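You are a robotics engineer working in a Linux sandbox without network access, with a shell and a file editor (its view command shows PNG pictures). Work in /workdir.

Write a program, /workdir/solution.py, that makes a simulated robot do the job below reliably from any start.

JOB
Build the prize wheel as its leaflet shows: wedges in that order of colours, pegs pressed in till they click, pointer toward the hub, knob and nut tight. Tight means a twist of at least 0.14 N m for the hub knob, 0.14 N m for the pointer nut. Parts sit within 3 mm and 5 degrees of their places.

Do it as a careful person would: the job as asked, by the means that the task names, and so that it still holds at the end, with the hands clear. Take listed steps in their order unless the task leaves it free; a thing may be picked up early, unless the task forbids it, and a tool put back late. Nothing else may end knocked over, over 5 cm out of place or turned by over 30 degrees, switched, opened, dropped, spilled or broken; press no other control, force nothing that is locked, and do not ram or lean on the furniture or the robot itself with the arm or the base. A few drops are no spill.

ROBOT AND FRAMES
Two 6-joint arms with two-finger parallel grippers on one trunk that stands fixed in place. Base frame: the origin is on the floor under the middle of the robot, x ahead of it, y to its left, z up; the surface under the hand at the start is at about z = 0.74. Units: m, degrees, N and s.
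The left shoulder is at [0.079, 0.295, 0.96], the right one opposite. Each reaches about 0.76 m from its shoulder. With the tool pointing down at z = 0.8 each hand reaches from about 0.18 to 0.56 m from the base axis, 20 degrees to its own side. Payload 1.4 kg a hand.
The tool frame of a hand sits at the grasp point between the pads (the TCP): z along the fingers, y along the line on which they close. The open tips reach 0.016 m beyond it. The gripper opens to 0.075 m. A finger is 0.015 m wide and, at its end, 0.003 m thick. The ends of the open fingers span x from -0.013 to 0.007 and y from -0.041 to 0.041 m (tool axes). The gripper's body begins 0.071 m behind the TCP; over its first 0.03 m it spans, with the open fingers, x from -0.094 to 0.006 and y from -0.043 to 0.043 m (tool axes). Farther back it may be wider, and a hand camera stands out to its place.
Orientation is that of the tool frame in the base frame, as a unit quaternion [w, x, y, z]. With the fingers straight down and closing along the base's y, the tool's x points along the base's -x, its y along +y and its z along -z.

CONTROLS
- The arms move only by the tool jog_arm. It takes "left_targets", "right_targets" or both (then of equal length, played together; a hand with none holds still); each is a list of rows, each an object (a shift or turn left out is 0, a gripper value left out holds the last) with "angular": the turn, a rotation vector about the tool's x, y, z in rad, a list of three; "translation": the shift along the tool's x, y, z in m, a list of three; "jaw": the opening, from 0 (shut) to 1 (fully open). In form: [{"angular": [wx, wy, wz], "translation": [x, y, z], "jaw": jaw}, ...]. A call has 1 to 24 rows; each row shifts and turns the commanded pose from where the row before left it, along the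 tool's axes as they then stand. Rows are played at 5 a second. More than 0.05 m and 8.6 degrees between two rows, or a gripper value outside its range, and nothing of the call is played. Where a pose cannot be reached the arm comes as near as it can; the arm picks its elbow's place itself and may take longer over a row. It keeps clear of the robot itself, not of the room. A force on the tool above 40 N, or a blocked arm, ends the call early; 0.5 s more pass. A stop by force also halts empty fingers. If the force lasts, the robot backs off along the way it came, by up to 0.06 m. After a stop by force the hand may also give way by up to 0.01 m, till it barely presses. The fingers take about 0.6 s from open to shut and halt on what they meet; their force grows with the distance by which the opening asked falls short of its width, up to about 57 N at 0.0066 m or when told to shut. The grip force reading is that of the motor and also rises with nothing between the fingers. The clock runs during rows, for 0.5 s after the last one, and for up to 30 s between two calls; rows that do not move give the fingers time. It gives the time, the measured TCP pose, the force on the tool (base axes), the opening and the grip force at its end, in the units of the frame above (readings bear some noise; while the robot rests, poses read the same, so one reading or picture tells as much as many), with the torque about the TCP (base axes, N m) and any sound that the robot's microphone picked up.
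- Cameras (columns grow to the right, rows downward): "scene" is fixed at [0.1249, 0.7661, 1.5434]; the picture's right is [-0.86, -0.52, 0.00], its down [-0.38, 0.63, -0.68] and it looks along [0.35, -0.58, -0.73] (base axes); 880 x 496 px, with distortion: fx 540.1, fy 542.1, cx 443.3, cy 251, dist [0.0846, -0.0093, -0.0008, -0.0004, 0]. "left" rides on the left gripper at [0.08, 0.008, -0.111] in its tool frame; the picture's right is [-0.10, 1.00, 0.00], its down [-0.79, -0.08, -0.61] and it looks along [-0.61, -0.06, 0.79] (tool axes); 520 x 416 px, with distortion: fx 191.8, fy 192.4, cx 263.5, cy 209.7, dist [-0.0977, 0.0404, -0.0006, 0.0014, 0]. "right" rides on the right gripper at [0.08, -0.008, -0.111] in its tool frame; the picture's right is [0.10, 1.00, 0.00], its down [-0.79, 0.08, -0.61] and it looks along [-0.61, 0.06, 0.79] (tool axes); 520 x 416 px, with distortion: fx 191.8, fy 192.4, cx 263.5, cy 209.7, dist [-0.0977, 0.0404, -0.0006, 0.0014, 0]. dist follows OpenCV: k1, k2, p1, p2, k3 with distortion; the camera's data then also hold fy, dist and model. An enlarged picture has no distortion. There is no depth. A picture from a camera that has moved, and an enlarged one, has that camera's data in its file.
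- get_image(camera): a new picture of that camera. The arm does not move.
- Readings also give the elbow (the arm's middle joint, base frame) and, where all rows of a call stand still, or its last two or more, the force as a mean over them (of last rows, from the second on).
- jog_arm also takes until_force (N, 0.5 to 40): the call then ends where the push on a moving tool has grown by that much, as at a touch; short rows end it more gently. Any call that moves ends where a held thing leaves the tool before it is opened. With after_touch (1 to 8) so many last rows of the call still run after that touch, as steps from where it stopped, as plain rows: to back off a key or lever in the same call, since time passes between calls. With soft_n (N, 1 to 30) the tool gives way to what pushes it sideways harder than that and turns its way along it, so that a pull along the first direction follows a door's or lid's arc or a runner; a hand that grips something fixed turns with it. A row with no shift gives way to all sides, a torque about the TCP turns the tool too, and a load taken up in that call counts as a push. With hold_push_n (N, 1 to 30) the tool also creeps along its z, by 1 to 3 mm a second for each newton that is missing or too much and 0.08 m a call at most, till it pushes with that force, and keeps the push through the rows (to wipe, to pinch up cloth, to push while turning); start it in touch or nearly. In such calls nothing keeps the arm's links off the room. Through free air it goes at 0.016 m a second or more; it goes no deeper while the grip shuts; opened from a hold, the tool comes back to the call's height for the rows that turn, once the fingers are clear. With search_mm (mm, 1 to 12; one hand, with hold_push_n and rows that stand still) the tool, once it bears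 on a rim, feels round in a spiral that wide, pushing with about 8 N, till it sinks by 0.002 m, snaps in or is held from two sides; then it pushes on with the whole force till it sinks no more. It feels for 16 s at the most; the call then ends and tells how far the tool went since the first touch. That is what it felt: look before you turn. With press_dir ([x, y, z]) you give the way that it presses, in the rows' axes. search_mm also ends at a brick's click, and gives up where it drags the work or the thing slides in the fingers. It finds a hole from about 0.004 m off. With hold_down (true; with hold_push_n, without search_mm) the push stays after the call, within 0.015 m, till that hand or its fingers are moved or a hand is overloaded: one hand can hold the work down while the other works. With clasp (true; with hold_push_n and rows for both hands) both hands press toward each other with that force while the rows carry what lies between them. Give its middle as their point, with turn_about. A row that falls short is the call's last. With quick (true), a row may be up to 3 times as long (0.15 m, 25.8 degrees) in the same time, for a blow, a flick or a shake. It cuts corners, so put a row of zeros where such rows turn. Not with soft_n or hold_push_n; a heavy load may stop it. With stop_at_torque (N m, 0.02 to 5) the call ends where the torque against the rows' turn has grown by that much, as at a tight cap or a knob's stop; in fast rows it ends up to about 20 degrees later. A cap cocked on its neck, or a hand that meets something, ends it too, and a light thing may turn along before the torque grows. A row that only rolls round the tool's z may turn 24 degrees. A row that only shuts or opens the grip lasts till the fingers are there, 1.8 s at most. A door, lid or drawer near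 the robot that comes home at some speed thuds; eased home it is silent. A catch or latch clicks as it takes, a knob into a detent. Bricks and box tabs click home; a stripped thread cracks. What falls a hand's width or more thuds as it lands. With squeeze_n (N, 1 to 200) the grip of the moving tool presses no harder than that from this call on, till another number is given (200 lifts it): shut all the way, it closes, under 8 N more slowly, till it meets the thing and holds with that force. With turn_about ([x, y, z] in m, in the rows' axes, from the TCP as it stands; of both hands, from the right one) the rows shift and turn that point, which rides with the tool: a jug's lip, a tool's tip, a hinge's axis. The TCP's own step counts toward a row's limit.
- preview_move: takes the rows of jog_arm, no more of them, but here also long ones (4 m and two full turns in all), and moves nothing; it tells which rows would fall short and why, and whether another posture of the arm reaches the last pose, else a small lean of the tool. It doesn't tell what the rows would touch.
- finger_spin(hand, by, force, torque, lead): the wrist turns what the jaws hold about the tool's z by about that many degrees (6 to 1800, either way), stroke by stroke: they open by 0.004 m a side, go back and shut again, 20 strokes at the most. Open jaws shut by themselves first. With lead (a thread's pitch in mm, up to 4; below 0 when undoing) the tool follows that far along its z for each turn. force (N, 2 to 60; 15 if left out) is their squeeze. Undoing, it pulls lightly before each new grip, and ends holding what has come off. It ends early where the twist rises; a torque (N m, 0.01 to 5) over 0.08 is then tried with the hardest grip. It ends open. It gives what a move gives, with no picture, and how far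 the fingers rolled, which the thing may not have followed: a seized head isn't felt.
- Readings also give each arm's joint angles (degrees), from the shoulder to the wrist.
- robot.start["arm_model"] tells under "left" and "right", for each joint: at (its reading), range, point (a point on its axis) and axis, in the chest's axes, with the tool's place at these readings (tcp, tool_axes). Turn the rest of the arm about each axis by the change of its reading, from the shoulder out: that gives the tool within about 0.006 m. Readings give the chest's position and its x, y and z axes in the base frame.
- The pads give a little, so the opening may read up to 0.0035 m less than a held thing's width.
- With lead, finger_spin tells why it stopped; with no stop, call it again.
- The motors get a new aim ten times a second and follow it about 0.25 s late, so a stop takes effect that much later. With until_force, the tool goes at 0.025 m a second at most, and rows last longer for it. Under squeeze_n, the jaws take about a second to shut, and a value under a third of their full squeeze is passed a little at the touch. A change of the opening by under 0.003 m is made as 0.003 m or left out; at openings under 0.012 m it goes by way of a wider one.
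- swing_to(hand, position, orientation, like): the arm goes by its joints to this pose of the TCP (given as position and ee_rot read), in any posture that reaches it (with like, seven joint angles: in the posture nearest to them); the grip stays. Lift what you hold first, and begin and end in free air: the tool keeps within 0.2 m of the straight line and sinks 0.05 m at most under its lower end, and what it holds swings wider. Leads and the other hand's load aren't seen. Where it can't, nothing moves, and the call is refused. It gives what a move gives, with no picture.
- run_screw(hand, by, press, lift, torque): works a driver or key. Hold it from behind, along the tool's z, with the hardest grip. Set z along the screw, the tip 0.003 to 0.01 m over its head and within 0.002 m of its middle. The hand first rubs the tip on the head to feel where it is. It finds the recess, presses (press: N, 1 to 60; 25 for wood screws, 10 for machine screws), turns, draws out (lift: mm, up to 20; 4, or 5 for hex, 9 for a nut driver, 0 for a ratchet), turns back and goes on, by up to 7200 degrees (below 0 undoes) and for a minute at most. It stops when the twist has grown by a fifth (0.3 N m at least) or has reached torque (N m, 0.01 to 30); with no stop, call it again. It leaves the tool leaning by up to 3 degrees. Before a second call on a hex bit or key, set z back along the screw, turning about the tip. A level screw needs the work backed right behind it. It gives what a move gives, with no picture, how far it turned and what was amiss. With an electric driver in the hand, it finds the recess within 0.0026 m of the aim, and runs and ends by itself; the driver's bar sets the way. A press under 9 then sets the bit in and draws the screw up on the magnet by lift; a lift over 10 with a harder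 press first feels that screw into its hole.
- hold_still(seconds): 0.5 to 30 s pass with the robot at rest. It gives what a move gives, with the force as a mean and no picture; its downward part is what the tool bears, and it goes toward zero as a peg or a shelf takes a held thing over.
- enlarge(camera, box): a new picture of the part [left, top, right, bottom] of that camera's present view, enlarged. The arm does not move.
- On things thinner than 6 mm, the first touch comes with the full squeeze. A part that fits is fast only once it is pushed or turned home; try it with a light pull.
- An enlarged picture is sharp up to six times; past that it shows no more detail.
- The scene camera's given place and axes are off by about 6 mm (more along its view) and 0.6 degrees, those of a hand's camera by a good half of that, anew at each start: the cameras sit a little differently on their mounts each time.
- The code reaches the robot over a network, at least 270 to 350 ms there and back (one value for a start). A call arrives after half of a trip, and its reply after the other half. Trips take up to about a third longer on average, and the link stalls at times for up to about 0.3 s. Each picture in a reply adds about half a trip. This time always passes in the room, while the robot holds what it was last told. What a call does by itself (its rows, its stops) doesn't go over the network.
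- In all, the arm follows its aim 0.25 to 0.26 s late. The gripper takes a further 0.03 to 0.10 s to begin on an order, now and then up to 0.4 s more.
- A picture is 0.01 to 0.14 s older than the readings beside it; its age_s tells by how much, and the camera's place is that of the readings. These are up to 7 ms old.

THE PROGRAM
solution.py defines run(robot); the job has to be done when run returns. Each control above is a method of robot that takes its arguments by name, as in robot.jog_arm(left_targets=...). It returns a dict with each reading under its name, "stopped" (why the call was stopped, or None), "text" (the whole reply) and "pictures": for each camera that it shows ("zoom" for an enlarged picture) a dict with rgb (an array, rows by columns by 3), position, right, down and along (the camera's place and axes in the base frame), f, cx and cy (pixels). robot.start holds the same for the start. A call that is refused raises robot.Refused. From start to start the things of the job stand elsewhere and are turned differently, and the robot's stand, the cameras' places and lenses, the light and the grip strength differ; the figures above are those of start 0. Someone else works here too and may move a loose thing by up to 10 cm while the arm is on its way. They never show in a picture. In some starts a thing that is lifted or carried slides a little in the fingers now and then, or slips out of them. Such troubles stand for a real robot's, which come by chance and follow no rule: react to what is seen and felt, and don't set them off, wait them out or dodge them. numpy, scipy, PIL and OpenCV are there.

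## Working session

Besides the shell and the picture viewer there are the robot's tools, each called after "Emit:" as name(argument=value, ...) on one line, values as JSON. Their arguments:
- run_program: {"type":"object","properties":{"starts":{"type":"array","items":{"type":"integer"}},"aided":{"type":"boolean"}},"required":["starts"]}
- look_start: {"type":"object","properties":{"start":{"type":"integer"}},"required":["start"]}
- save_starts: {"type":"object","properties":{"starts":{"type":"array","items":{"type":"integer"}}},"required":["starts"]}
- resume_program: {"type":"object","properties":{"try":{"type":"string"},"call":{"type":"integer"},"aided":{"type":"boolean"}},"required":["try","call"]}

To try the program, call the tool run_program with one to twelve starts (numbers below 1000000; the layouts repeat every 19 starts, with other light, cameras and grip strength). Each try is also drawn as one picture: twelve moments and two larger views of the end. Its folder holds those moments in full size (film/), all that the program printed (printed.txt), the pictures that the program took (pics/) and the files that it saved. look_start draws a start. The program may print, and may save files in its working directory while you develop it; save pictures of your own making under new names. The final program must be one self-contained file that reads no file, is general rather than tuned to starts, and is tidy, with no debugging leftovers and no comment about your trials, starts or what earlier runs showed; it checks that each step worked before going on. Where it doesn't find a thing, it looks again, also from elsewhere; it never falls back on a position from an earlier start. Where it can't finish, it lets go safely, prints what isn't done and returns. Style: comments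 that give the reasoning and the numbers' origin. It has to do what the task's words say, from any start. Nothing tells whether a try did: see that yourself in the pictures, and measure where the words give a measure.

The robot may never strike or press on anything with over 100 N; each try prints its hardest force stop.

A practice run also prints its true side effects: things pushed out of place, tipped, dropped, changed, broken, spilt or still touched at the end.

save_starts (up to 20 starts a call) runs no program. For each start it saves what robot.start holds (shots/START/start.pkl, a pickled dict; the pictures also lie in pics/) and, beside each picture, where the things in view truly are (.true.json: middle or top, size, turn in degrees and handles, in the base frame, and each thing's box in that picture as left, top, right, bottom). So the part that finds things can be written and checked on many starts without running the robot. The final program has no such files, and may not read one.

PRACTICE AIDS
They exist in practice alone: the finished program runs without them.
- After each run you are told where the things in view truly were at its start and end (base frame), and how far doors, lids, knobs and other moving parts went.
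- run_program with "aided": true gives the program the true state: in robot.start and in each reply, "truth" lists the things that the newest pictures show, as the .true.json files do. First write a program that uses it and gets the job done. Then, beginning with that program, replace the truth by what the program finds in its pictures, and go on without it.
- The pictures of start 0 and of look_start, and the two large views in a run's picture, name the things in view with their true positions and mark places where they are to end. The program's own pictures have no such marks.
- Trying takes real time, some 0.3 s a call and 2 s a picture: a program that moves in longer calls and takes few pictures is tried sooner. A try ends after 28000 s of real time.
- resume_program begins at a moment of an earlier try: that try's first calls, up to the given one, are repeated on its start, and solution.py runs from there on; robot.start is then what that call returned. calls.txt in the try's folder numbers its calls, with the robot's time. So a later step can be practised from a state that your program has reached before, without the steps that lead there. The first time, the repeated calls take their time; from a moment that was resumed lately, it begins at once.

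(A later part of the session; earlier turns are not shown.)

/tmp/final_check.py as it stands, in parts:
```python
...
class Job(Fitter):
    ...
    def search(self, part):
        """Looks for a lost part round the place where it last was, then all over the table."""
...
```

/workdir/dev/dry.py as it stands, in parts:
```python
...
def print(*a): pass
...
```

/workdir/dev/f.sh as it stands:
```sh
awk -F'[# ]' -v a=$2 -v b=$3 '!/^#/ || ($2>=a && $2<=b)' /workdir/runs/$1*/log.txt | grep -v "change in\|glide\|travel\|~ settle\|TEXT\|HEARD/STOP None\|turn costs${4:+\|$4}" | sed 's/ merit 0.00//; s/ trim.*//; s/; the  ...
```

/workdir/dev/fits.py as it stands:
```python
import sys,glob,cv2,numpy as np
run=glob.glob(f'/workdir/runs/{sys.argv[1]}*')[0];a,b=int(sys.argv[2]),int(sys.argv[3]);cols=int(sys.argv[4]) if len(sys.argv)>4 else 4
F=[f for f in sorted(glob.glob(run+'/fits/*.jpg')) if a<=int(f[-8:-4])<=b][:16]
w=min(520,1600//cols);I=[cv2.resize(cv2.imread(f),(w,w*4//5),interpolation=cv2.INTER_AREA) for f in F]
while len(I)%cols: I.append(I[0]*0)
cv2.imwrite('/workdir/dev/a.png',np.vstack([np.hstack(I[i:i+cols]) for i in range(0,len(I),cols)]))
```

```bash
cd /workdir; cat dev/t4.py; python3 dev/t4.py 2>/dev/null | tail -60 | cut -c1-210
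```

```text
exec(open('/workdir/dev/lib.py').read())
import re
for run in sorted(glob.glob('/workdir/runs/0[2-4]*')):
    try: L=open(run+'/log.txt').read().splitlines()
    except: continue
    plan=None
    for i,l in enumerate(L):
        if ' PLAN ' in l: plan=l
        if ' HOVER ' in l: plan=None
        if 'TROUBLE' in l and ('left the tool' in l or 'slipped' in l) and plan:
            n=int(plan.split()[0][1:]); name=re.search(r'PLAN (.*) (left|right) ',plan).group(1)
            try: job=ck_before(run.split('/')[-1],n)
            except Exception as e: print(run,'no ck'); continue
            p=job.bench.parts[name]; before=place_of(p.pose)
            f=[x for x in L[i:] if 'found '+name in x][:1]
            after=np.array(re.search(r'\[(.*?)\]',f[0]).group(1).split(),float)*MM if f else None
            fl=[x for x in L[:i] if 'travel' in x][-1].split()[-1]
            print(run[14:],name,'row',re.search(r'row (\d+)',l).group(1) if 'row' in l else '-','floor',fl,'tilt',plan.split('tilt')[1].split()[0],'w',plan.split('width')[1].split()[0],'edge %.0f'%(job.bench.inside[cell_of(before)]/MM),'moved',None if after is None else ((after-before)/MM).round())
043_start30 bearing row 6 floor 0.10 tilt 8.00 w 32.00 edge 204 moved [ 5.  8. -0.]
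043_start30 purple wedge row 5 floor 0.16 tilt 0.00 w 50.00 edge 84 moved [19. 26.  0.]
044_start21 purple wedge row 5 floor 0.08 tilt 8.00 w 66.60 edge 112 moved [-14.  14.  -2.]
044_start21 bearing row 7 floor 0.12 tilt 16.00 w 32.00 edge 144 moved [ 3. -3. -2.]
044_start23 bearing row 9 floor 0.10 tilt 0.00 w 32.00 edge 129 moved [ 44. 137.  -2.]
044_start23 collar row 5 floor 0.10 tilt 0.00 w 24.00 edge 137 moved [-5. 11. -3.]
045_start29 orange wedge row 5 floor 0.10 tilt 16.00 w 66.60 edge 120 moved None
045_start47 disc row 5 floor 0.18 tilt 37.00 w 28.00 edge 306 moved [-19.   8.   1.]
048_start123 collar row 7 floor 0.06 tilt 0.00 w 24.00 edge 22 moved [ 67. -30.  12.]
048_start42 yellow wedge row 5 floor 0.16 tilt 10.00 w 50.00 edge 43 moved [-36.  -3.  -0.]
048_start42 yellow wedge row 7 floor 0.16 tilt 10.00 w 50.00 edge 42 moved None
048_start42 orange wedge row 4 floor 0.14 tilt 8.00 w 50.00 edge 129 moved [-2.  4.  0.]
```

```bash
cd /workdir; W=190 bash dev/f.sh 053_start75 898 992 | grep -v "inspect\|settle\|travel" | head -70;  python3 dev/fits.py 053_start75 875 940 4
```

```text
#898 held collar q 0.60 [-0.4 -0.1 0.0] [0.1 -0.3 -0.1]
#899 sight disc q 0.65 [-0.0 -0.0 0.0] [-0.1 -0.6 0.1]
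#900 ~ T collar(461,-79,100 y0 t178)
#901 ~ T collar(462,-80,102 y0 t179)
#902 ~ T collar(460,-80,94 y0 t180)
#903 ~ T collar(459,-79,90 y0 t179)
#903 probe sunk -0.42 [0.1 -0.5] [1.7 -0.8 2.7]
#904 probe sunk 0.10 [-0.3 -0.2] [-6.9 7.0 -0.7]
#905 probe sunk 0.72 [-0.4 -0.0] [-8.7 7.0 1.1]
#906 probe sunk 0.35 [-0.1 -0.3] [-1.3 1.0 3.9]
#907 probe sunk 0.61 [-0.3 -0.4] [-5.8 5.2 2.9]
#908 ~ T collar(460,-79,117 y0 t179)
#909 ~ T collar(458,-75,107 y0 t179)
#910 ~ T collar(458,-77,111 y0 t180)
#911 held collar q 0.57 [-1.8 -1.0 -0.3] [-0.1 0.9 -2.1]
#912 sight disc q 0.61 [-0.0 -0.0 -0.1] [0.1 -0.9 0.4]
#913 ~ T collar(461,-80,103 y0 t180)
#916 ~ T collar(458,-78,95 y0 t179)
#917 ~ T collar(462,-81,106 y0 t178)
#918 ~ T collar(461,-79,102 y0 t177)
#919 ~ T collar(458,-77,92 y0 t175)
#920 ~ T collar(458,-77,90 y0 t174)
#920 probe sunk 2.18 [-0.1 0.5] [0.3 0.0 0.4]
#921 probe sunk 3.02 [-0.5 0.9] [0.1 -0.2 1.5]
#922 probe sunk 3.14 [-0.5 0.7] [3.9 -3.0 5.8]
#923 probe sunk 3.21 [-0.8 0.3] [-2.3 2.7 3.5]
#924 probe sunk 3.16 [-0.5 -0.0] [-4.6 3.9 2.7]
#925 ~ T collar(449,-69,106 y0 t175)
#926 ~ T collar(456,-74,122 y0 t173)
#927 ~ T collar(452,-73,114 y0 t174)
#928 held collar q 0.59 [-4.0 -1.4 0.1] [0.0 0.2 1.4]
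#929 sight disc q 0.62 [0.0 0.0 0.1] [1.7 -0.5 -0.3]
#930 ~ T collar(447,-70,88 y0 t178)
#932 ~ T collar(448,-70,96 y0 t177)
#933 ~ T collar(450,-72,100 y0 t177)
#934 ~ T collar(445,-67,82 y0 t179)
#935 ~ T collar(446,-69,88 y0 t178)
#936 ~ T collar(449,-71,96 y0 t177)
#937 ~ T collar(445,-67,82 y0 t179)
#937 probe sunk 8.99 [-14.6 14.5] [-0.4 0.7 -0.1]
#938 ~ T collar(448,-70,70 y0 t176)
#938 lower 10.71 -> -2.59 push 0.00 [-13.2 12.7] 1.80
#939 T collar(448,-66,57 y0 t90)
#941 spot collar q 0.25 merit 0.12 [-3.4 -1.3 0.4] [-4.0 1.9 -5.1]
#941 CHECKPOINT
#950 relocate disc 0.64 [0.1 0.1 -0.0] [-3.0 2.4 -1.2]
#950 relocate stand 0.42 [-0.0 -0.1 -0.1] [0.2 -0.6 0.1]
#950 CHECKPOINT
#990 found collar 0.56 [438.4 -60.4 55.5] 1
#990 CHECKPOINT
#990 TROUBLE no hand can move the collar as it has to
```

View /workdir/dev/a.png

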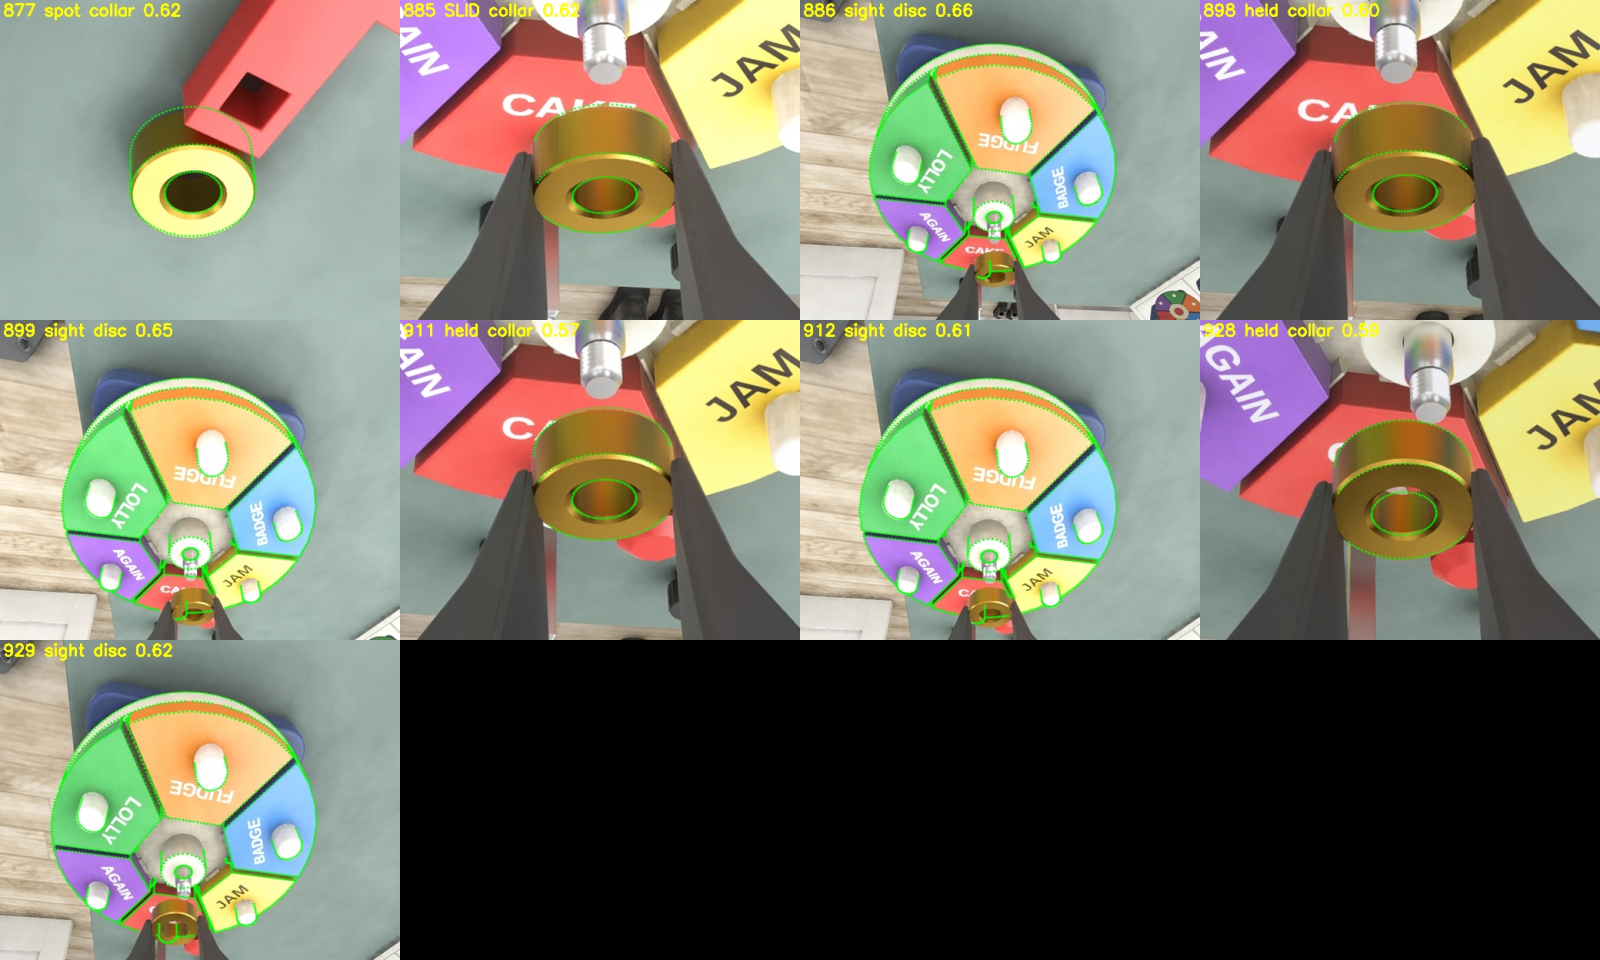

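```bash
cd /workdir; cat > /tmp/s.py <<'E'
import glob,re
for run in sorted(glob.glob('/workdir/runs/0[45]*')):
    try: L=open(run+'/log.txt').read().split('\n')
    except: continue
    for i,l in enumerate(L):
        if ' SLID ' in l and ' SLID ' not in L[i+1]:
            h=[x for x in L[:i] if ' held ' in x][-1]
            plan=[x for x in L[:i] if ' PLAN ' in x][-1]
            nxt=[]
            for x in L[i+1:]:
                if 'CHECKPOINT' in x: break
                if ' held ' in x: nxt.append('H')
                if 'TROUBLE' in x: nxt.append('TR')
            ch=[x for x in L[i:i+3] if 'change in' in x]
            print(run[14:].replace('start',''),l.split(' SLID')[0],l.split('SLID ')[1],'from',h.split(' q ')[1][:4],'tool',ch[0].split('axes')[1].split('gap')[0] if ch else '', 'F' if 'final True' in plan else '-',plan.split('tilt')[1].split()[0][:2],''.join(nxt))
E
python3 /tmp/s.py | cut -c1-170; grep -c " held " runs/05[123]*/log.txt | awk -F: '{s+=$2} END {print s}'
```

```text
042_20 #69 post q 0.81 merit 0.00 [-0.3 -0.3 -0.2] [-1.6 1.9 1.3] from 0.74 tool  [0.1 -0.4 0.2] [2.2 0.2 -1.7]  - 8. 
042_20 #102 peg 6 q 0.87 merit 0.00 [-0.7 0.4 -0.1] [-0.4 0.1 3.0] from 0.81 tool  [-0.1 0.8 0.1] [0.1 0.4 -3.0]  - 0. 
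044_21 #621 peg 4 q 0.73 merit 0.00 [19.4 3.8 -1.0] [-2.2 14.3 -9.7] from 0.10 tool  [-0.2 -19.7 1.5] [-14.5 -0.2 9.7]  - 0. 
044_23 #750 peg 5 q 0.79 merit 0.00 [-5.5 10.9 0.1] [-5.5 -3.0 -0.4] from 0.23 tool  [12.2 -0.3 0.0] [-0.4 -6.3 0.3]  F 23 H
044_23 #805 peg 2 q 0.71 merit 0.00 [0.6 0.8 -0.5] [6.4 -4.9 1.2] from 0.19 tool  [0.0 1.0 0.5] [-8.1 0.3 -1.3]  - 0. 
045_25 #628 peg 2 q 0.66 merit 0.00 [-3.7 -10.3 -1.1] [6.0 -2.4 -2.5] from 0.26 tool  [0.0 -10.9 1.2] [-6.5 -0.2 2.5]  - 0. 
045_25 #1008 pointer q 0.94 merit 0.00 [-0.2 -1.0 1.0] [0.8 -0.4 -2.5] from 0.88 tool  [0.2 -1.0 -1.0] [-0.8 -0.4 2.5]  - 0. 
045_26 #402 peg 1 q 0.81 merit 0.00 [-0.8 -2.0 0.1] [2.6 -0.6 0.9] from 0.73 tool  [-0.1 -2.1 0.1] [-1.7 0.5 2.1]  F 20 
045_26 #1018 nut q 0.81 merit 0.00 [1.3 -0.7 -0.3] [2.1 2.2 3.6] from 0.32 tool  [-0.3 -1.5 0.3] [-3.1 -0.3 -3.6]  F 0. 
045_49 #268 purple wedge q 0.89 merit 0.00 [8.9 -3.2 0.9] [-0.3 2.2 -6.2] from 0.72 tool  [-0.1 -9.4 -0.8] [-1.8 1.0 6.2]  - 0. 
046_32 #99 nut q 0.77 merit 0.00 [3.7 0.9 -0.4] [1.5 0.4 -0.2] from 0.70 tool  [-3.6 -1.0 0.8] [-1.5 -0.4 0.4]  - 8. 
046_33 #1351 nut q 0.83 merit 0.00 [-1.5 -0.3 -0.0] [1.0 0.0 -3.6] from 0.77 tool  [-0.2 -1.5 0.0] [-0.0 1.1 3.6]  F 0. 
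047_115 #437 nut q 0.66 merit 0.00 [0.1 0.3 20.9] [3.2 -4.1 -0.8] from 0.28 tool  [-0.1 0.4 -20.9] [-1.7 -4.9 0.7]  - 0. 
047_115 #453 nut q 0.85 merit 0.00 [0.4 -1.6 0.4] [3.9 0.8 -0.6] from 0.77 tool  [-0.2 -1.7 -0.5] [-2.2 -0.6 3.3]  - 28 
047_116 #126 nut q 0.82 merit 0.00 [-0.5 -0.6 0.3] [3.0 -0.6 0.1] from 0.76 tool  [-0.0 -0.7 -0.4] [-2.3 0.2 2.1]  - 46 
047_116 #1150 nut q 0.77 merit 0.00 [2.3 7.7 -0.5] [0.7 -0.7 3.5] from 0.67 tool  [-0.7 8.0 0.8] [-2.0 -0.6 -3.0]  - 20 
047_116 #1165 nut q 0.79 merit 0.00 [1.2 -0.7 -0.3] [1.9 0.7 -1.4] from 0.74 tool  [-0.1 -1.3 0.5] [-0.2 -0.7 2.3]  - 28 
047_117 #98 peg 5 q 0.83 merit 0.00 [-0.2 0.1 0.0] [1.8 4.4 0.3] from 0.28 tool  [-0.0 0.2 -0.0] [-4.8 0.6 -0.3]  - 0. 
047_118 #430 post q 0.74 merit 0.00 [0.3 -0.3 0.0] [-0.6 1.8 0.7] from 0.66 tool  [-0.4 0.1 0.2] [1.4 0.4 -1.4]  - 24 
047_118 #881 collar q 0.96 merit 0.00 [1.0 -0.2 -0.7] [3.7 0.4 -0.7] from 0.86 tool  [-0.1 -0.2 1.2] [-1.9 0.4 3.2]  - 28 
047_19 #681 peg 5 q 0.91 merit 0.00 [-1.5 0.1 -2.8] [1.1 0.3 -0.2] from 0.85 tool  [2.6 0.8 1.6] [-0.8 -0.3 0.7]  - 34 
047_37 #1086 nut q 0.85 merit 0.00 [-1.4 -2.5 0.3] [0.3 -0.5 1.6] from 0.80 tool  [2.8 -0.8 -0.3] [0.1 -0.6 -1.6]  F 0. 
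048_120 #254 knob q 0.71 merit 0.00 [-0.3 1.1 -4.0] [3.2 0.1 -2.1] from 0.59 tool  [2.4 1.2 3.2] [-1.6 0.2 3.4]  - 28 
048_120 #691 post q 0.90 merit 0.00 [18.1 -3.0 0.1] [-4.1 -22.4 -2.4] from 0.46 tool  [0.1 18.3 -0.0] [-17.8 -0.2 14.4]  - 34 
048_123 #255 post q 0.92 merit 0.00 [-0.1 0.6 0.4] [-1.2 2.5 1.7] from 0.76 tool  [0.3 0.1 -0.7] [1.0 -0.7 -3.0]  - 37 
048_123 #348 knob q 0.61 merit 0.00 [2.9 2.5 -1.3] [-0.8 0.9 0.8] from 0.56 tool  [2.3 3.3 0.5] [0.7 -0.6 -1.1]  - 20 
048_123 #362 knob q 0.80 merit 0.00 [-0.4 0.8 -10.8] [2.4 -0.9 -0.7] from 0.58 tool  [6.3 0.8 8.8] [-1.7 -0.9 1.9]  - 28 
048_123 #758 knob q 0.78 merit 0.00 [0.2 0.1 11.9] [2.8 0.6 -1.8] from 0.53 tool  [-6.3 0.1 -10.1] [-1.4 0.6 3.0]  - 28 
048_123 #972 nut q 0.75 merit 0.00 [-1.9 3.6 0.2] [2.4 -0.5 -2.7] from 0.69 tool  [1.2 3.9 -0.3] [-2.2 -0.8 2.7]  - 0. 
048_123 #1158 nut q 0.53 merit 0.00 [15.5 5.1 6.2] [-3.7 8.6 8.5] from 0.39 tool  [-1.5 16.3 -6.1] [2.5 -1.9 -12.3]  - 34 
048_123 #1460 knob q 0.45 merit 0.00 [-7.8 -5.0 -0.8] [1.5 -3.9 2.2] from 0.37 tool  [-2.1 -8.6 2.9] [-4.5 0.8 1.0]  - 42 
048_123 #1490 knob q 0.33 merit 0.00 [11.5 -0.6 7.9] [2.2 1.0 -4.7] from 0.25 tool  - 0. TR
048_123 #1542 knob q 0.78 merit 0.00 [0.2 1.5 6.0] [2.6 0.7 -1.8] from 0.65 tool  [-3.5 1.5 -4.9] [-1.1 0.7 3.0]  - 28 
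048_123 #1765 knob q 0.58 merit 0.00 [-2.4 4.4 20.2] [-1.5 -5.6 -1.3] from 0.18 tool  [4.2 1.5 -20.3] [-2.4 -5.3 1.4]  - 0. 
048_22 #139 peg 5 q 0.60 merit 0.00 [8.2 -20.7 -0.8] [3.6 1.4 3.2] from 0.41 tool  [0.1 -22.2 0.1] [-5.0 0.1 0.8]  - 50 
048_22 #998 pointer q 0.87 merit 0.00 [1.7 1.1 0.1] [-0.2 2.2 -2.5] from 0.78 tool  [-1.0 -1.8 -0.0] [-2.2 0.1 2.5]  F 10 
048_39 #580 peg 3 q 0.75 merit 0.00 [-0.8 0.5 0.1] [-0.1 -4.7 0.3] from 0.65 tool  [0.0 -0.8 -0.5] [-1.8 -0.0 4.3]  F 20 H
048_39 #597 peg 3 q 0.84 merit 0.00 [0.5 -0.2 -0.0] [0.4 3.3 -0.8] from 0.77 tool  [-0.0 0.5 0.2] [1.9 0.3 -2.8]  F 20 
048_40 #1061 pointer q 0.92 merit 0.00 [-0.5 -1.5 -0.1] [1.6 0.5 -2.3] from 0.86 tool  [0.5 -1.5 0.1] [-1.7 0.5 2.3]  - 0. 
048_40 #1113 nut q 0.76 merit 0.00 [-1.9 -0.5 1.2] [3.9 -0.6 0.2] from 0.65 tool  [0.3 -1.1 -2.0] [-2.8 0.6 2.7]  - 46 
048_42 #183 disc q 0.70 merit 0.00 [-0.2 -1.2 6.6] [0.4 0.3 -8.2] from 0.16 tool  [-3.0 -1.1 -5.9] [3.0 0.5 7.6]  F 24 
051_41 #140 peg 5 q 0.99 merit 0.00 [4.8 0.9 -0.4] [-0.3 2.6 -1.9] from 0.93 tool  [-0.0 4.9 0.5] [1.8 0.1 2.6]  - 20 
051_44 #370 peg 2 q 0.92 merit 0.00 [0.1 0.1 -0.0] [-2.0 -0.9 -1.8] from 0.86 tool  [-0.1 -0.0 -0.1] [-0.0 0.8 2.7]  F 42 
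051_44 #1020 pointer q 0.95 merit 0.00 [-0.5 -1.1 -0.2] [1.2 0.0 -3.0] from 0.88 tool  [0.1 -1.2 0.2] [-1.1 0.5 3.0]  - 0. 
051_44 #1037 pointer q 0.88 merit 0.00 [1.4 -0.4 -0.4] [-0.2 2.3 -2.5] from 0.80 tool  [0.5 -1.4 0.4] [-2.0 0.2 2.7]  F 8. 
051_45 #1019 pointer q 0.90 merit 0.00 [1.3 -0.2 -0.6] [0.3 3.5 2.4] from 0.43 tool  [0.3 -1.3 0.5] [-4.0 -0.3 -1.3]  F 16 
051_46 #1102 pointer q 0.75 merit 0.00 [0.4 1.7 1.4] [-1.5 0.0 1.0] from 0.69 tool  [1.7 0.5 -1.4] [0.2 -1.6 -0.9]  F 0. H
051_48 #65 nut q 0.79 merit 0.00 [2.1 0.4 0.3] [0.7 -0.5 -3.2] from 0.73 tool  [-2.0 -0.7 -0.4] [-0.4 -0.9 3.2]  - 0. 
051_54 #810 collar q 0.80 merit 0.00 [-1.8 -0.3 0.8] [-2.9 -2.1 1.0] from 0.73 tool  [1.1 1.0 -1.3] [2.8 0.4 -2.3]  F 24 
051_54 #1214 nut q 0.85 merit 0.00 [2.6 2.9 -0.1] [-0.9 0.9 -0.6] from 0.76 tool  [-3.9 -0.5 -0.0] [-0.2 1.2 0.6]  F 0. 
052_61 #651 peg 4 q 0.98 merit 0.00 [4.0 2.3 -0.2] [-1.2 1.8 -2.8] from 0.90 tool  [0.0 4.7 0.1] [2.1 -0.1 2.8]  - 0. 
052_66 #128 peg 4 q 0.94 merit 0.00 [-0.3 0.1 -0.1] [1.1 0.2 2.4] from 0.89 tool  [0.1 -0.2 0.2] [1.1 1.2 -2.1]  - 28 
052_66 #772 peg 6 q 0.88 merit 0.00 [-0.3 -0.4 0.1] [1.0 -1.2 -0.2] from 0.82 tool  [0.0 -0.4 -0.3] [-0.7 -1.0 1.1]  - 50 
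052_66 #1190 pointer q 0.95 merit 0.00 [0.5 -0.7 -0.5] [1.0 1.9 -1.7] from 0.89 tool  [0.0 -0.9 0.5] [-2.0 0.8 1.7]  - 0. 
052_66 #1207 pointer q 0.89 merit 0.00 [0.4 0.3 0.6] [0.8 3.1 2.0] from 0.55 tool  [-0.6 -0.4 -0.3] [-3.7 -0.8 0.2]  F 37 
052_68 #384 yellow wedge q 0.84 merit 0.00 [-13.2 11.3 1.0] [-1.6 -1.4 -10.5] from 0.19 tool  [-0.3 17.4 -0.9] [2.3 0.3 10.4]  - 0. 
052_69 #116 peg 6 q 0.90 merit 0.00 [0.7 0.2 0.6] [-0.7 0.6 2.9] from 0.85 tool  [0.0 0.7 -0.6] [0.8 -0.6 -2.9]  - 0. 
053_60 #97 peg 6 q 0.66 merit 0.00 [0.7 -0.4 -0.5] [2.6 6.1 0.1] from 0.19 tool  [-0.0 -0.8 0.5] [-6.6 0.7 -0.1]  - 0. 
053_63 #643 peg 3 q 0.71 merit 0.00 [7.8 -9.3 -0.2] [4.7 3.7 -4.1] from 0.53 tool  [0.0 -12.1 0.2] [-6.0 -0.2 4.2]  - 0. 
053_63 #1060 pointer q 0.92 merit 0.00 [0.0 -1.2 0.3] [-0.0 -0.5 -4.0] from 0.84 tool  [-0.0 -1.2 -0.3] [0.6 -0.5 4.0]  - 8. 
053_63 #1077 pointer q 0.87 merit 0.00 [1.1 0.0 0.2] [-0.4 2.5 -2.9] from 0.76 tool  [-0.1 -1.1 -0.3] [-2.1 0.3 3.2]  F 8. 
053_63 #1099 nut q 0.75 merit 0.00 [-0.8 -1.2 0.1] [3.1 -1.4 -1.0] from 0.66 tool  [0.3 -1.3 -0.3] [-1.9 -0.5 3.0]  - 42 
053_64 #588 peg 3 q 0.88 merit 0.00 [1.3 -4.0 -0.2] [-1.1 -0.0 -1.9] from 0.78 tool  [-4.2 -0.1 0.3] [0.4 -1.0 1.9]  - 0. 
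053_64 #653 peg 5 q 0.86 merit 0.00 [-0.1 1.8 -0.3] [4.8 -2.6 -2.8] from 0.81 tool  [1.0 1.5 -0.1] [-4.2 0.2 4.5]  - 20 
053_65 #365 red wedge q 0.77 merit 0.00 [-0.4 -0.9 0.9] [1.2 -1.6 5.7] from 0.41 tool  [-0.8 -0.8 -0.7] [-4.0 0.1 -4.5]  F 24 
053_65 #604 peg 3 q 0.88 merit 0.00 [0.9 0.6 0.0] [-0.4 1.6 1.9] from 0.82 tool  [0.1 1.1 -0.1] [1.6 0.4 -1.9]  - 0. 
053_70 #668 peg 3 q 0.92 merit 0.00 [0.8 1.0 -0.1] [-1.1 0.6 2.4] from 0.86 tool  [0.1 1.3 0.1] [0.5 -0.2 -2.7]  - 16 
053_71 #197 disc q 0.73 merit 0.00 [-0.5 -0.4 -0.1] [0.5 0.1 -5.3] from 0.59 tool  [0.3 -0.6 -0.0] [2.2 0.4 4.8]  F 31 
053_73 #1151 pointer q 0.87 merit 0.00 [2.0 0.4 -0.3] [0.2 3.1 -1.0] from 0.80 tool  [-0.3 -2.0 0.3] [-2.9 -0.4 1.4]  F 2. HHH
053_75 #84 collar q 0.82 merit 0.00 [-1.1 2.5 1.4] [-0.0 0.0 -2.7] from 0.77 tool  [2.0 1.6 -1.7] [0.4 0.1 2.7]  - 8. 
053_75 #885 collar q 0.62 merit 0.00 [-2.3 -0.6 0.0] [1.1 -4.4 -2.7] from 0.56 tool  [-0.0 -2.4 -0.0] [-3.1 -0.1 4.2]  F 24 HHH
053_76 #210 disc q 0.72 merit 0.00 [0.4 0.6 0.0] [-0.4 0.3 -5.1] from 0.33 tool  [-0.0 0.7 0.0] [3.0 0.0 4.1]  F 31 
967
```

```bash
cd /workdir; sed -n '/^#92[0-9] /p;/^#93[0-8] /p' runs/053_start75/log.txt | cut -c1-150 | grep -v " T "; cat dev/src/20_arm.py
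```

```text
#920 probe sunk 2.18 [-0.1 0.5] [0.3 0.0 0.4]
#921 probe sunk 3.02 [-0.5 0.9] [0.1 -0.2 1.5]
#922 probe sunk 3.14 [-0.5 0.7] [3.9 -3.0 5.8]
#923 probe sunk 3.21 [-0.8 0.3] [-2.3 2.7 3.5]
#924 probe sunk 3.16 [-0.5 -0.0] [-4.6 3.9 2.7]
#925 ~   glide [0.0 -1.0 1.0 1.0 -0.2 0.0] [0.0 -0.4 -0.9 -0.1 -0.1 0.0]
#925 ~ travel left ease 2 floor 0.14
#927 ~ settle [-6.2 6.2 -3.1] trim [-0.5 -0.3 0.1] [0.6 -0.1 2.0]
#928 held collar q 0.59 merit 0.00 [-4.0 -1.4 0.1] [0.0 0.2 1.4]
#928   change in tool axes [-0.3 -4.2 0.0] [-0.2 0.1 -1.4] gap 22.40
#929 sight disc q 0.62 merit 0.00 [0.0 0.0 0.1] [1.7 -0.5 -0.3]
#930 ~   glide [-1.0 1.0 1.0 -1.0 -1.0 -0.9] [0.0 0.7 -2.5 1.6 -0.1 0.2]
#931 settle [-3.0 2.2 -5.4] trim [-0.6 -0.6 0.1] [1.3 -0.4 5.9]
#932 settle [-1.9 1.7 3.5] trim [-0.4 -0.4 0.1] [1.4 -0.3 3.4]
#933 settle [1.1 -0.9 8.1] trim [-0.0 -0.0 0.1] [0.3 0.6 -0.1]
#934 settle [-4.0 4.4 -8.6] trim [-0.3 -0.3 0.0] [1.0 -0.3 3.0]
#935 settle [-2.9 2.7 -4.1] trim [-0.4 -0.4 0.0] [1.2 -0.5 4.0]
#936 settle [-0.2 0.4 4.0] trim [-0.3 -0.2 0.1] [0.8 -0.1 2.6]
#937 probe sunk 8.99 [-14.6 14.5] [-0.4 0.7 -0.1]
#938 ~   glide [0.0 -1.0 1.0 -1.0 0.3 -0.3] [0.1 0.1 0.8 -1.1 0.2 -0.1]
#938 lower 10.71 -> -2.59 push 0.00 [-13.2 12.7] 1.80
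# ---------------------------------------------------------------------------------------------
# One arm: where it truly is, and how to get it somewhere in spite of its friction
# ---------------------------------------------------------------------------------------------

# Joint properties, heading to roll, measured on this robot by slow ramps and by pressing on the table.
STIFFNESS = np.array([80.0, 80, 80, 10, 10, 10])                      # N m per rad
DRAG = np.array([0.2, 0.75, 0.55, 0.38, 0.4, 0.38]) * DEG           # lag behind a steady command
BACKLASH = np.array([0.135, 0.025, 0.01, 0.02, 0.04, 0.035]) * DEG    # half the play the motor misses
# Unknown at each start: six joint zeros, the camera's turn and shift on its mount, two wrist sags.
FLAW_SPREAD = np.r_[[1.5 * DEG] * 6, [0.5 * DEG] * 3, [3 * MM] * 3, [0.2 * DEG] * 2]
SAG = np.array([0.5, 0.75]) * DEG          # droop of wrist pitch and swing with the hand held level
FULL_GAP = 0.075
ROW_GRAIN = np.array([[0.01 * DEG], [0.1 * MM]])
# Just enough to break each joint loose; shoulder and elbow go opposite ways, which moves the hand least.
# The heading joint is left out: after a shake there is no telling where it stands within its play.
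SHAKE = np.outer(np.r_[np.linspace(2, 0.5, 11) * (-1) ** np.arange(11), 0], [0, 1, -0.7, -0.45, 0.45, 0.4]) * DEG


class Arm:
    """Keeps the commanded pose, the motor angles and the calibration of one arm."""

    def __init__(self, robot, side):
        self.robot, self.side = robot, side
        self.chain = Chain(robot.start, side)
        self.lens = robot.start["pictures"][side]
        self.flaws = np.zeros(len(FLAW_SPREAD))
        self.play = np.zeros(6)      # where the links stand within their backlash
        self.trim = np.zeros(6)      # learnt turn and shift by which the hand sags under its command
        self.tip = np.zeros(3)       # the point of the hand, or of its load, that has to be exact
        self.motors = None
        self.table_shade = None
        self.heard = ""
        self.shunned = []            # joint angles at which something went wrong
        self.take_reading(robot.start)
        self.command = self.read_pose

    def take_reading(self, reply):
        value = {key[len(self.side) + 1:]: v for key, v in reply.items() if key.startswith(self.side)}
        self.reply, self.gap = reply, value["finger_gap"]
        self.heard += reply.get("heard") or ""
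        if reply.get("heard") or reply.get("stopped"): note('HEARD/STOP', reply.get("heard"), reply.get("stopped"))  # dev
        self.moment = np.array(value["moment"])
        self.force = np.array(value["contact_force"])  # dev
        self.read_pose = shift(*value["position"])
        self.read_pose[:3, :3] = Rotation.from_quat(np.roll(value["ee_rot"], -1)).as_matrix()
        self.read_pose = self.chain.seat @ self.read_pose
        # Angles, position and orientation are each rounded; weighted together they are finer.
        q = self.chain.signed(value["joint angles"])
        pose = self.chain.pose(q)
        weight = 1 / np.r_[[0.05 * DEG] * 3, [0.1 * MM] * 3, [0.04 * DEG] * 6]
        system = np.vstack([self.chain.jacobian(q, place_of(pose)), np.eye(6)])
        misfit = np.r_[difference(self.read_pose, pose), np.zeros(6)]
        q = q + np.linalg.lstsq(system * weight[:, None], misfit * weight, rcond=None)[0]
        if self.motors is not None:
            self.play = np.clip(self.play - (q - self.motors), -BACKLASH, BACKLASH)
        self.motors = q

    def bend(self, q, flaws=None):
        """True joint angles less the motors' readings, backlash apart."""
        flaws = self.flaws if flaws is None else flaws
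        pitch = q[1] + q[2] + q[3]
        lever = np.array([np.sin(pitch), np.cos(pitch) * np.sin(q[4])])
        return flaws[:6] + np.r_[0, 0, 0, (SAG + flaws[12:]) * lever, 0]

    @property
    def joints(self):
        return self.motors + self.play + self.bend(self.motors)

    @property
    def pose(self):
        return self.chain.pose(self.joints)

    @property
    def berth(self):
        """Where the hand waits, out of the other one's way."""
        side = np.sign(self.chain.base[1])
        return hand_pose([0.25, 0.42 * side, 0.25], 0.3 * side, 0.0)

    def mount(self, flaws=None):
        flaws = self.flaws if flaws is None else flaws
        return self.chain.mount @ rigid(flaws[6:9], flaws[9:12])

    def reseat(self, correction):
        self.chain.seat, self.command = correction @ self.chain.seat, correction @ self.command

    def slack(self, q):
        return np.minimum(self.chain.slack(q), self.chain.slack(q - self.flaws[:6]))

    def aim(self, q, way=0.0):
        """The command that leaves the true joints at q when they arrive moving this way (-1 to 1)."""
        return q - self.bend(q) + way * (DRAG + BACKLASH) - (1 - np.abs(way)) * self.play

    def send(self, commands, jaw=None, **options):
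        """Plays commanded joint angles, a row each (more where the step is too long for one)."""
        rows, last = [], self.command
        for pose in self.chain.pose(np.array(commands)):
            step = difference(nudged(pose, self.trim), last)
            count = int(max(length(step[3:]) / 0.048, length(step[:3]) / (8.3 * DEG))) + 1
            for _ in range(count):
                # The robot rounds each row to 0.01 degrees and 0.1 mm, which would add up unnoticed.
                angular, translation = np.round(step.reshape(2, 3) @ last[:3, :3] / count / ROW_GRAIN) * ROW_GRAIN
                rows.append({"angular": angular.tolist(), "translation": translation.tolist()})
                last = last @ rigid(angular, translation)
        if jaw is not None:    # a row that does nothing but move the fingers lasts till they are there
            rows += [{}] * ("squeeze_n" in options)
            rows[-1 if "squeeze_n" in options else 0]["jaw"] = float(np.clip(jaw / FULL_GAP, 0, 1))
        for first in range(0, len(rows), 24):
            self.take_reading(self.robot.jog_arm(**{self.side + "_targets": rows[first:first + 24]},
                                                 **options))
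            if self.reply["stopped"] or "out of reach" in self.reply["text"]:
                note('TEXT', [line for line in self.reply["text"].splitlines() if not line.startswith(("left_", "right_", "chest"))])  # dev
                self.command = self.read_pose
                why = self.reply["stopped"] or "out of reach"
                raise Trouble(f"the {self.side} arm was stopped at {self.reply['t']:.0f} s: {why}")
        self.command = last

    def line(self, start, end, stride):
        """Joint angles along the straight line between two tool poses, held within the limits."""
        step = difference(end, start)
        shares = np.linspace(0, 1, int(max(length(step[3:]), 0.2 * length(step[:3])) / stride) + 2)
        q = self.chain.joints(np.array([nudged(start, step * share) for share in shares[1:]]), LEAST_BEND)
        return np.clip(q, *(self.chain.limits + [[3 * DEG], [-3 * DEG]]))

    def sweep(self, waypoints, jaw=None):
        """Through these true joint angles at travelling speed."""
        commands = [self.aim(self.joints)]
        for q in waypoints:
            commands += list(self.chain.steps(commands[-1], self.aim(q), 40 * MM))
        # The last row is split and repeated, so that the arm is at rest when the call ends.
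        commands[-1:] = [0.3 * commands[-2] + 0.7 * commands[-1], commands[-1], commands[-1]]
        self.send(commands[1:], jaw)

    def spare_heading(self, path):
        """The same places for the tip, with the heading joint left where it is if the wrist can
        make up for that. Its play is 2 mm at the hand, and does no harm as long as it rests."""
        stay = self.joints[0] - path[:, :1]
        if np.abs(stay).max() > 0.7 * DEG:
            return path
        effect = self.chain.jacobian(path[-1], carry(self.chain.pose(path[-1]), self.tip[None])[0])
        effect[:3] *= 0.01
        return path + stay * np.r_[1, -np.linalg.lstsq(effect[:, 1:], effect[:, 0], rcond=None)[0]]

    def give(self, push):
        """How far the joints yield when the tip pushes down with this force."""
        return -push * self.chain.jacobian(self.joints, carry(self.pose, self.tip[None])[0])[5] / STIFFNESS

    def glide(self, pose, stride=7 * MM, push=0.0, **options):
        """Along a straight line; each command leads its joint by as much as friction holds it back."""
        path = np.vstack([self.joints, self.spare_heading(self.line(self.pose, pose, stride))])
        path[1:] += self.give(push)
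        way = np.clip((path[-1] - path[0]) / (0.5 * DEG), -1, 1)
        path = [*path[1:-1], *(path[-1] + share * (path[-2] - path[-1]) for share in (0.5, 0.2, 0))]
        self.send([self.aim(q, way) for q in path], **options)
        note('  glide', way, (path[-1] - self.joints) / DEG, level=2)  # dev

    def follow(self, poses, push=0.0):
        """Through tool poses a row apart, on a curve along which joints may change their direction."""
        path = self.chain.joints(poses)
        way = np.clip(np.gradient(path, axis=0) / (0.08 * DEG), -1, 1)
        self.send([self.aim(q + self.give(push), w) for q, w in zip(path, way)])

    def settle(self, pose, tolerance, arc=UP):
        """Brings the tip over its place, or onto the arc that leads down to it. Stuck joints move only
        in jumps of some 3 mm, but a fading shake leaves each within 0.2 degrees of where its motor pulls it."""
        for gain in (0.85, 0.6, 0.4, 0.4, 0.3, 0.3):
            q = self.spare_heading(self.chain.joints(pose, LEAST_BEND)[None])[0]
            self.send(self.aim(q, np.eye(6)[0] * np.sign(np.round(q[0] - self.joints[0], 4))) + SHAKE)
            sag = difference(self.chain.pose(np.r_[(self.joints[0] + q[0]) / 2, q[1:]]), self.pose)
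            limit = np.repeat([4 * DEG, 25 * MM], 3)
            self.trim = np.clip(self.trim + gain * sag, -limit, limit)
            miss = (carry(self.pose, self.tip[None]) - carry(pose, self.tip[None]))[0]
            note('settle', miss / MM, 'trim', self.trim[:3] / DEG, self.trim[3:] / MM, level=1 + (tolerance > .005))  # dev
            if length(miss - miss[2] * arc) < tolerance and abs(miss[2]) < 2.2 * MM + tolerance:
                return

    def grip(self, gap, squeeze=200):
        """Opens or shuts the fingers, with the arm's springs let down so that it does not jump."""
        self.send([self.aim(self.joints)], jaw=gap, squeeze_n=squeeze)

    def picture(self, around=None):
        """The whole view, or an enlargement of the part of it that holds these points."""
        if around is None:
            raw = self.robot.get_image(camera=self.side)["pictures"][self.side]
        else:
            pixels = Picture(self.lens, self.pose @ self.mount()).project(around)
            size = np.array(self.lens["rgb"].shape[1::-1])
            low, high = np.clip([pixels.min(0), pixels.max(0)], 0, size)
            # Past six times an enlargement shows no more detail.
            half = size / 2 * np.clip(((high - low) / size).max(), 1 / 6, 1)
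            middle = np.clip((low + high) / 2, half, size - half)
            box = [int(v) for v in np.r_[middle - half, middle + half]]
            raw = self.robot.enlarge(camera=self.side, box=box)["pictures"]["zoom"]
        picture = Picture(raw, None)
        picture.arm, picture.play, picture.gap = self, self.play, self.gap
        picture.motors = self.chain.joints(self.chain.seat @ camera_pose(raw) @ inverse(self.chain.mount))
        picture.locate()
        return picture


class Picture:
    """A picture with its lens and the calibrated place of its camera."""

    def __init__(self, raw, pose):
        self.rgb, self.pose = np.asarray(raw["rgb"]), pose
        self.focal = np.array([raw["f"], raw.get("fy", raw["f"])])
        self.centre = np.array([raw["cx"], raw["cy"]]) - 0.5    # OpenCV counts from pixel middles
        self.distortion = np.array(raw.get("dist", np.zeros(5)), float)
        self.size = np.array(self.rgb.shape[1::-1])

    def locate(self, extra=0.0):
        self.joints = self.motors + self.play + self.arm.bend(self.motors) + extra
        self.tool = self.arm.chain.pose(self.joints)
        self.pose = self.tool @ self.arm.mount()

    @property
    def hand(self):
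        return hand_shape(round(self.gap / MM))

    def slopes(self):
        """Along columns and rows, of each colour; the root evens out dark and bright parts."""
        tone = cv2.GaussianBlur(np.sqrt(self.rgb.astype(np.float32) + 8), (0, 0), 0.9)
        return [cv2.Sobel(tone, cv2.CV_32F, 1 - k, k, scale=1 / 8) for k in (0, 1)]

    def labels(self):
        return colour_labels(self)

    def project(self, points):
        local = (points - place_of(self.pose)) @ self.pose[:3, :3]
        flat = local[..., :2] / np.maximum(local[..., 2:], 1e-3)
        if self.distortion.any():
            k1, k2, p1, p2, _ = self.distortion
            flat = np.clip(flat, -3, 3)
            x, y = flat[..., 0], flat[..., 1]
            r2 = x * x + y * y
            radial = 1 + k1 * r2 + k2 * r2 * r2
            flat = np.stack([x * radial + 2 * p1 * x * y + p2 * (r2 + 2 * x * x),
                             y * radial + p1 * (r2 + 2 * y * y) + 2 * p2 * x * y], -1)
        return flat * self.focal + self.centre

    def undistort(self, pixels):
        flat = ((np.asarray(pixels, float) - self.centre) / self.focal).reshape(-1, 1, 2)
        until = (cv2.TERM_CRITERIA_COUNT, 30, 0)
        return cv2.undistortPointsIter(flat, np.eye(3), self.distortion, None, None, until)[:, 0]

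    def rays(self, pixels):
        flat = self.undistort(pixels)
        return unit(np.c_[flat, np.ones(len(flat))]) @ self.pose[:3, :3].T

    def shows(self, pixels, border=2):
        return ((pixels >= border) & (pixels <= self.size - 1 - border)).all(-1)
```

```bash
cd /workdir; cat > /tmp/s.py <<'E'
import glob,re,collections,numpy as np
rows=collections.defaultdict(list)
for run in sorted(glob.glob('/workdir/runs/04[5-8]*')+glob.glob('/workdir/runs/05[1-9]*')):
    try: L=open(run+'/log.txt').read().split('\n')
    except: continue
    for i,l in enumerate(L):
        if ' PLAN ' in l and 'final True' in l:
            name=re.search(r'PLAN (.*) (left|right) ',l); seg=[]
            for x in L[i+1:]:
                if 'CHECKPOINT' in x: break
                seg.append(x)
            held=sum(' held ' in x for x in seg)
            if not held: continue
            kind=re.sub(r' \d','',name[1]).split()[-1]
            ch=[np.array(re.findall(r'\[(.*?)\]',x)[1].split(),float) for x in seg if 'change in' in x]
            low=[re.findall(r'\[(.*?)\]',x)[0] for x in seg if ' lower ' in x]
            rows[kind].append((held,any('SLID' in x for x in seg),ch[0] if ch else np.zeros(3),low[:1],run[14:],l.split()[0],name[2],l.split('tilt')[1].split()[0]))
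for k,v in rows.items():
    c=np.array([r[2] for r in v if not r[1]])
    print(k,len(v),'retries',collections.Counter(r[0] for r in v),'change mean',c.mean(0).round(1),'sd',c.std(0).round(1))
    if k in('pointer','collar','nut'):
        for r in v:
            if r[1] or r[0]>1: print('   ',r)
E
python3 /tmp/s.py; grep -n "def strain" -A22 dev/src/60_plan.py dev/src/55_bench.py
```

```text
bearing 52 retries Counter({1: 51, 3: 1}) change mean [-0.3 -0.   0.8] sd [0.6 0.6 0.7]
disc 52 retries Counter({1: 49, 3: 2, 2: 1}) change mean [-0.   0.3 -0.1] sd [0.5 0.6 0.4]
wedge 311 retries Counter({1: 308, 3: 3}) change mean [-0.1 -0.1  0.2] sd [0.8 0.7 0.8]
peg 295 retries Counter({1: 274, 2: 11, 3: 5, 4: 5}) change mean [0.2 0.1 0.3] sd [0.6 0.6 0.6]
collar 45 retries Counter({1: 43, 3: 1, 4: 1}) change mean [-0.   0.   0.6] sd [0.6 0.6 0.6]
    (1, True, array([ 2.8,  0.4, -2.3]), ['0.3 0.6'], '051_start54', '#798', 'right', '24.00')
    (3, False, array([0., 0., 0.]), [], '053_start75', '#842', 'left', '24.00')
    (4, True, array([-3.1, -0.1,  4.2]), ['-13.2 12.7'], '053_start75', '#874', 'left', '24.00')
knob 43 retries Counter({1: 43}) change mean [-0.1 -0.1  1. ] sd [0.6 0.6 0.8]
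post 48 retries Counter({1: 45, 2: 3}) change mean [-0.3 -0.1  0.1] sd [0.8 0.7 1. ]
pointer 48 retries Counter({1: 38, 2: 5, 4: 3, 3: 2}) change mean [-0.1  0.1  0.5] sd [0.7 0.6 0.7]
    (4, False, array([ 0.5, -1.1, -0.1]), ['-1.5 -1.6'], '047_start35', '#1024', 'left', '16.00')
    (2, False, array([-0.5, -1.2,  0.1]), ['0.4 0.0'], '047_start35', '#1104', 'left', '24.00')
    (3, False, array([-0.6,  0.3, -0.4]), ['-1.2 1.6'], '047_start36', '#1103', 'right', '31.00')
    (1, True, array([-2.2,  0.1,  2.5]), ['-0.3 0.6'], '048_start22', '#985', 'right', '10.24')
    (1, True, array([-2. ,  0.2,  2.7]), ['0.3 0.6'], '051_start44', '#1024', 'right', '8.00')
    (1, True, array([-4. , -0.3, -1.3]), ['-0.3 1.3'], '051_start45', '#1006', 'right', '16.00')
    (2, True, array([ 0.2, -1.6, -0.9]), ['-2.4 0.5'], '051_start46', '#1091', 'right', '0.00')
    (2, False, array([-0.2,  0.3,  0.8]), ['0.7 -0.2'], '051_start51', '#932', 'left', '16.00')
    (2, False, array([0.9, 0.5, 1.7]), ['-0.8 1.3'], '051_start53', '#979', 'left', '37.00')
    (2, False, array([-0.4,  1.1, -0. ]), ['-1.8 0.7'], '052_start62', '#1124', 'right', '31.00')
    (1, True, array([-3.7, -0.8,  0.2]), ['0.7 1.7'], '052_start66', '#1193', 'right', '37.00')
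    (1, True, array([-2.1,  0.3,  3.2]), ['-0.1 0.5'], '053_start63', '#1064', 'right', '8.00')
    (4, False, array([0.2, 0.8, 1.6]), ['1.0 -1.6'], '053_start64', '#1038', 'left', '37.00')
    (3, False, array([0.4, 0.6, 1.1]), ['0.2 0.1'], '053_start64', '#1129', 'left', '37.00')
    (4, True, array([-2.9, -0.4,  1.4]), ['-0.4 0.2'], '053_start73', '#1137', 'right', '2.29')
nut 43 retries Counter({1: 42, 2: 1}) change mean [-0.3 -0.2  0. ] sd [0.9 0.6 0.8]
    (1, True, array([-3.1, -0.3, -3.6]), [], '045_start26', '#1005', 'right', '0.00')
    (1, True, array([-0. ,  1.1,  3.6]), [], '046_start33', '#1338', 'left', '0.00')
    (1, True, array([ 0.1, -0.6, -1.6]), [], '047_start37', '#1073', 'right', '0.00')
    (2, False, array([-1.2, -0.6,  0.8]), [], '051_start41', '#1074', 'right', '0.00')
    (1, True, array([-0.2,  1.2,  0.6]), [], '051_start54', '#1202', 'right', '0.00')
dev/src/60_plan.py:18:def strain(arm, tools, rise=0.03):
dev/src/60_plan.py-19-    """How awkward it is to bring the tool down to each pose from this high; inf if impossible."""
dev/src/60_plan.py-20-    q = arm.chain.joints(tools)
dev/src/60_plan.py-21-    slack = np.minimum(arm.slack(q), arm.slack(arm.chain.joints(shift(z=rise) @ tools)) + 2 * DEG)
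dev/src/60_plan.py-22-    tilt, bend = np.pi - lean_of(tools), q[..., 2] - arm.chain.crook
dev/src/60_plan.py-23-    cost = (0.4 * (tilt / (30 * DEG)) ** 2 + 3 * np.maximum(1 - slack / (16 * DEG), 0) ** 2
dev/src/60_plan.py-24-            + 0.15 * q[..., 5] ** 2 + 0.3 * q[..., 4] ** 2)
dev/src/60_plan.py-25-    # A nearly straight elbow has no reach left to correct with, and its friction reads as a great force.
dev/src/60_plan.py-26-    cost += 4 * np.maximum(1 - (bend - LEAST_BEND) / (26 * DEG), 0) ** 2
dev/src/60_plan.py-27-    for bad in arm.shunned:
dev/src/60_plan.py-28-        cost += 1.5 * np.exp(-(length(q - bad) / (25 * DEG)) ** 2)
dev/src/60_plan.py-29-    return np.where(slack > 3 * DEG, cost, np.inf)
dev/src/60_plan.py-30-
dev/src/60_plan.py-31-
dev/src/60_plan.py-32-def crowding(obstacles, tools, widths, wanted):
dev/src/60_plan.py-33-    """What the neighbours add to the cost of the wanted tool poses, with the fingers opened."""
dev/src/60_plan.py-34-    cost, widths = np.full(wanted.shape, np.inf), np.broadcast_to(widths, wanted.shape)
dev/src/60_plan.py-35-    for width in np.unique(widths[wanted]):
dev/src/60_plan.py-36-        these = wanted & (widths == width)
dev/src/60_plan.py-37-        _, first, back = np.unique(tools[these].round(4) + 0.0, axis=0, return_index=True, return_inverse=True)
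dev/src/60_plan.py-38-        poses, extra = tools[these][first], np.full(len(first), np.inf)
dev/src/60_plan.py-39-        for price, room, ease in ((0, OPENINGS[0], 1), (0.7, OPENINGS[1], 1), (2, OPENINGS[1], 0)):
dev/src/60_plan.py-40-            left = np.nonzero(np.isinf(extra))[0]
```

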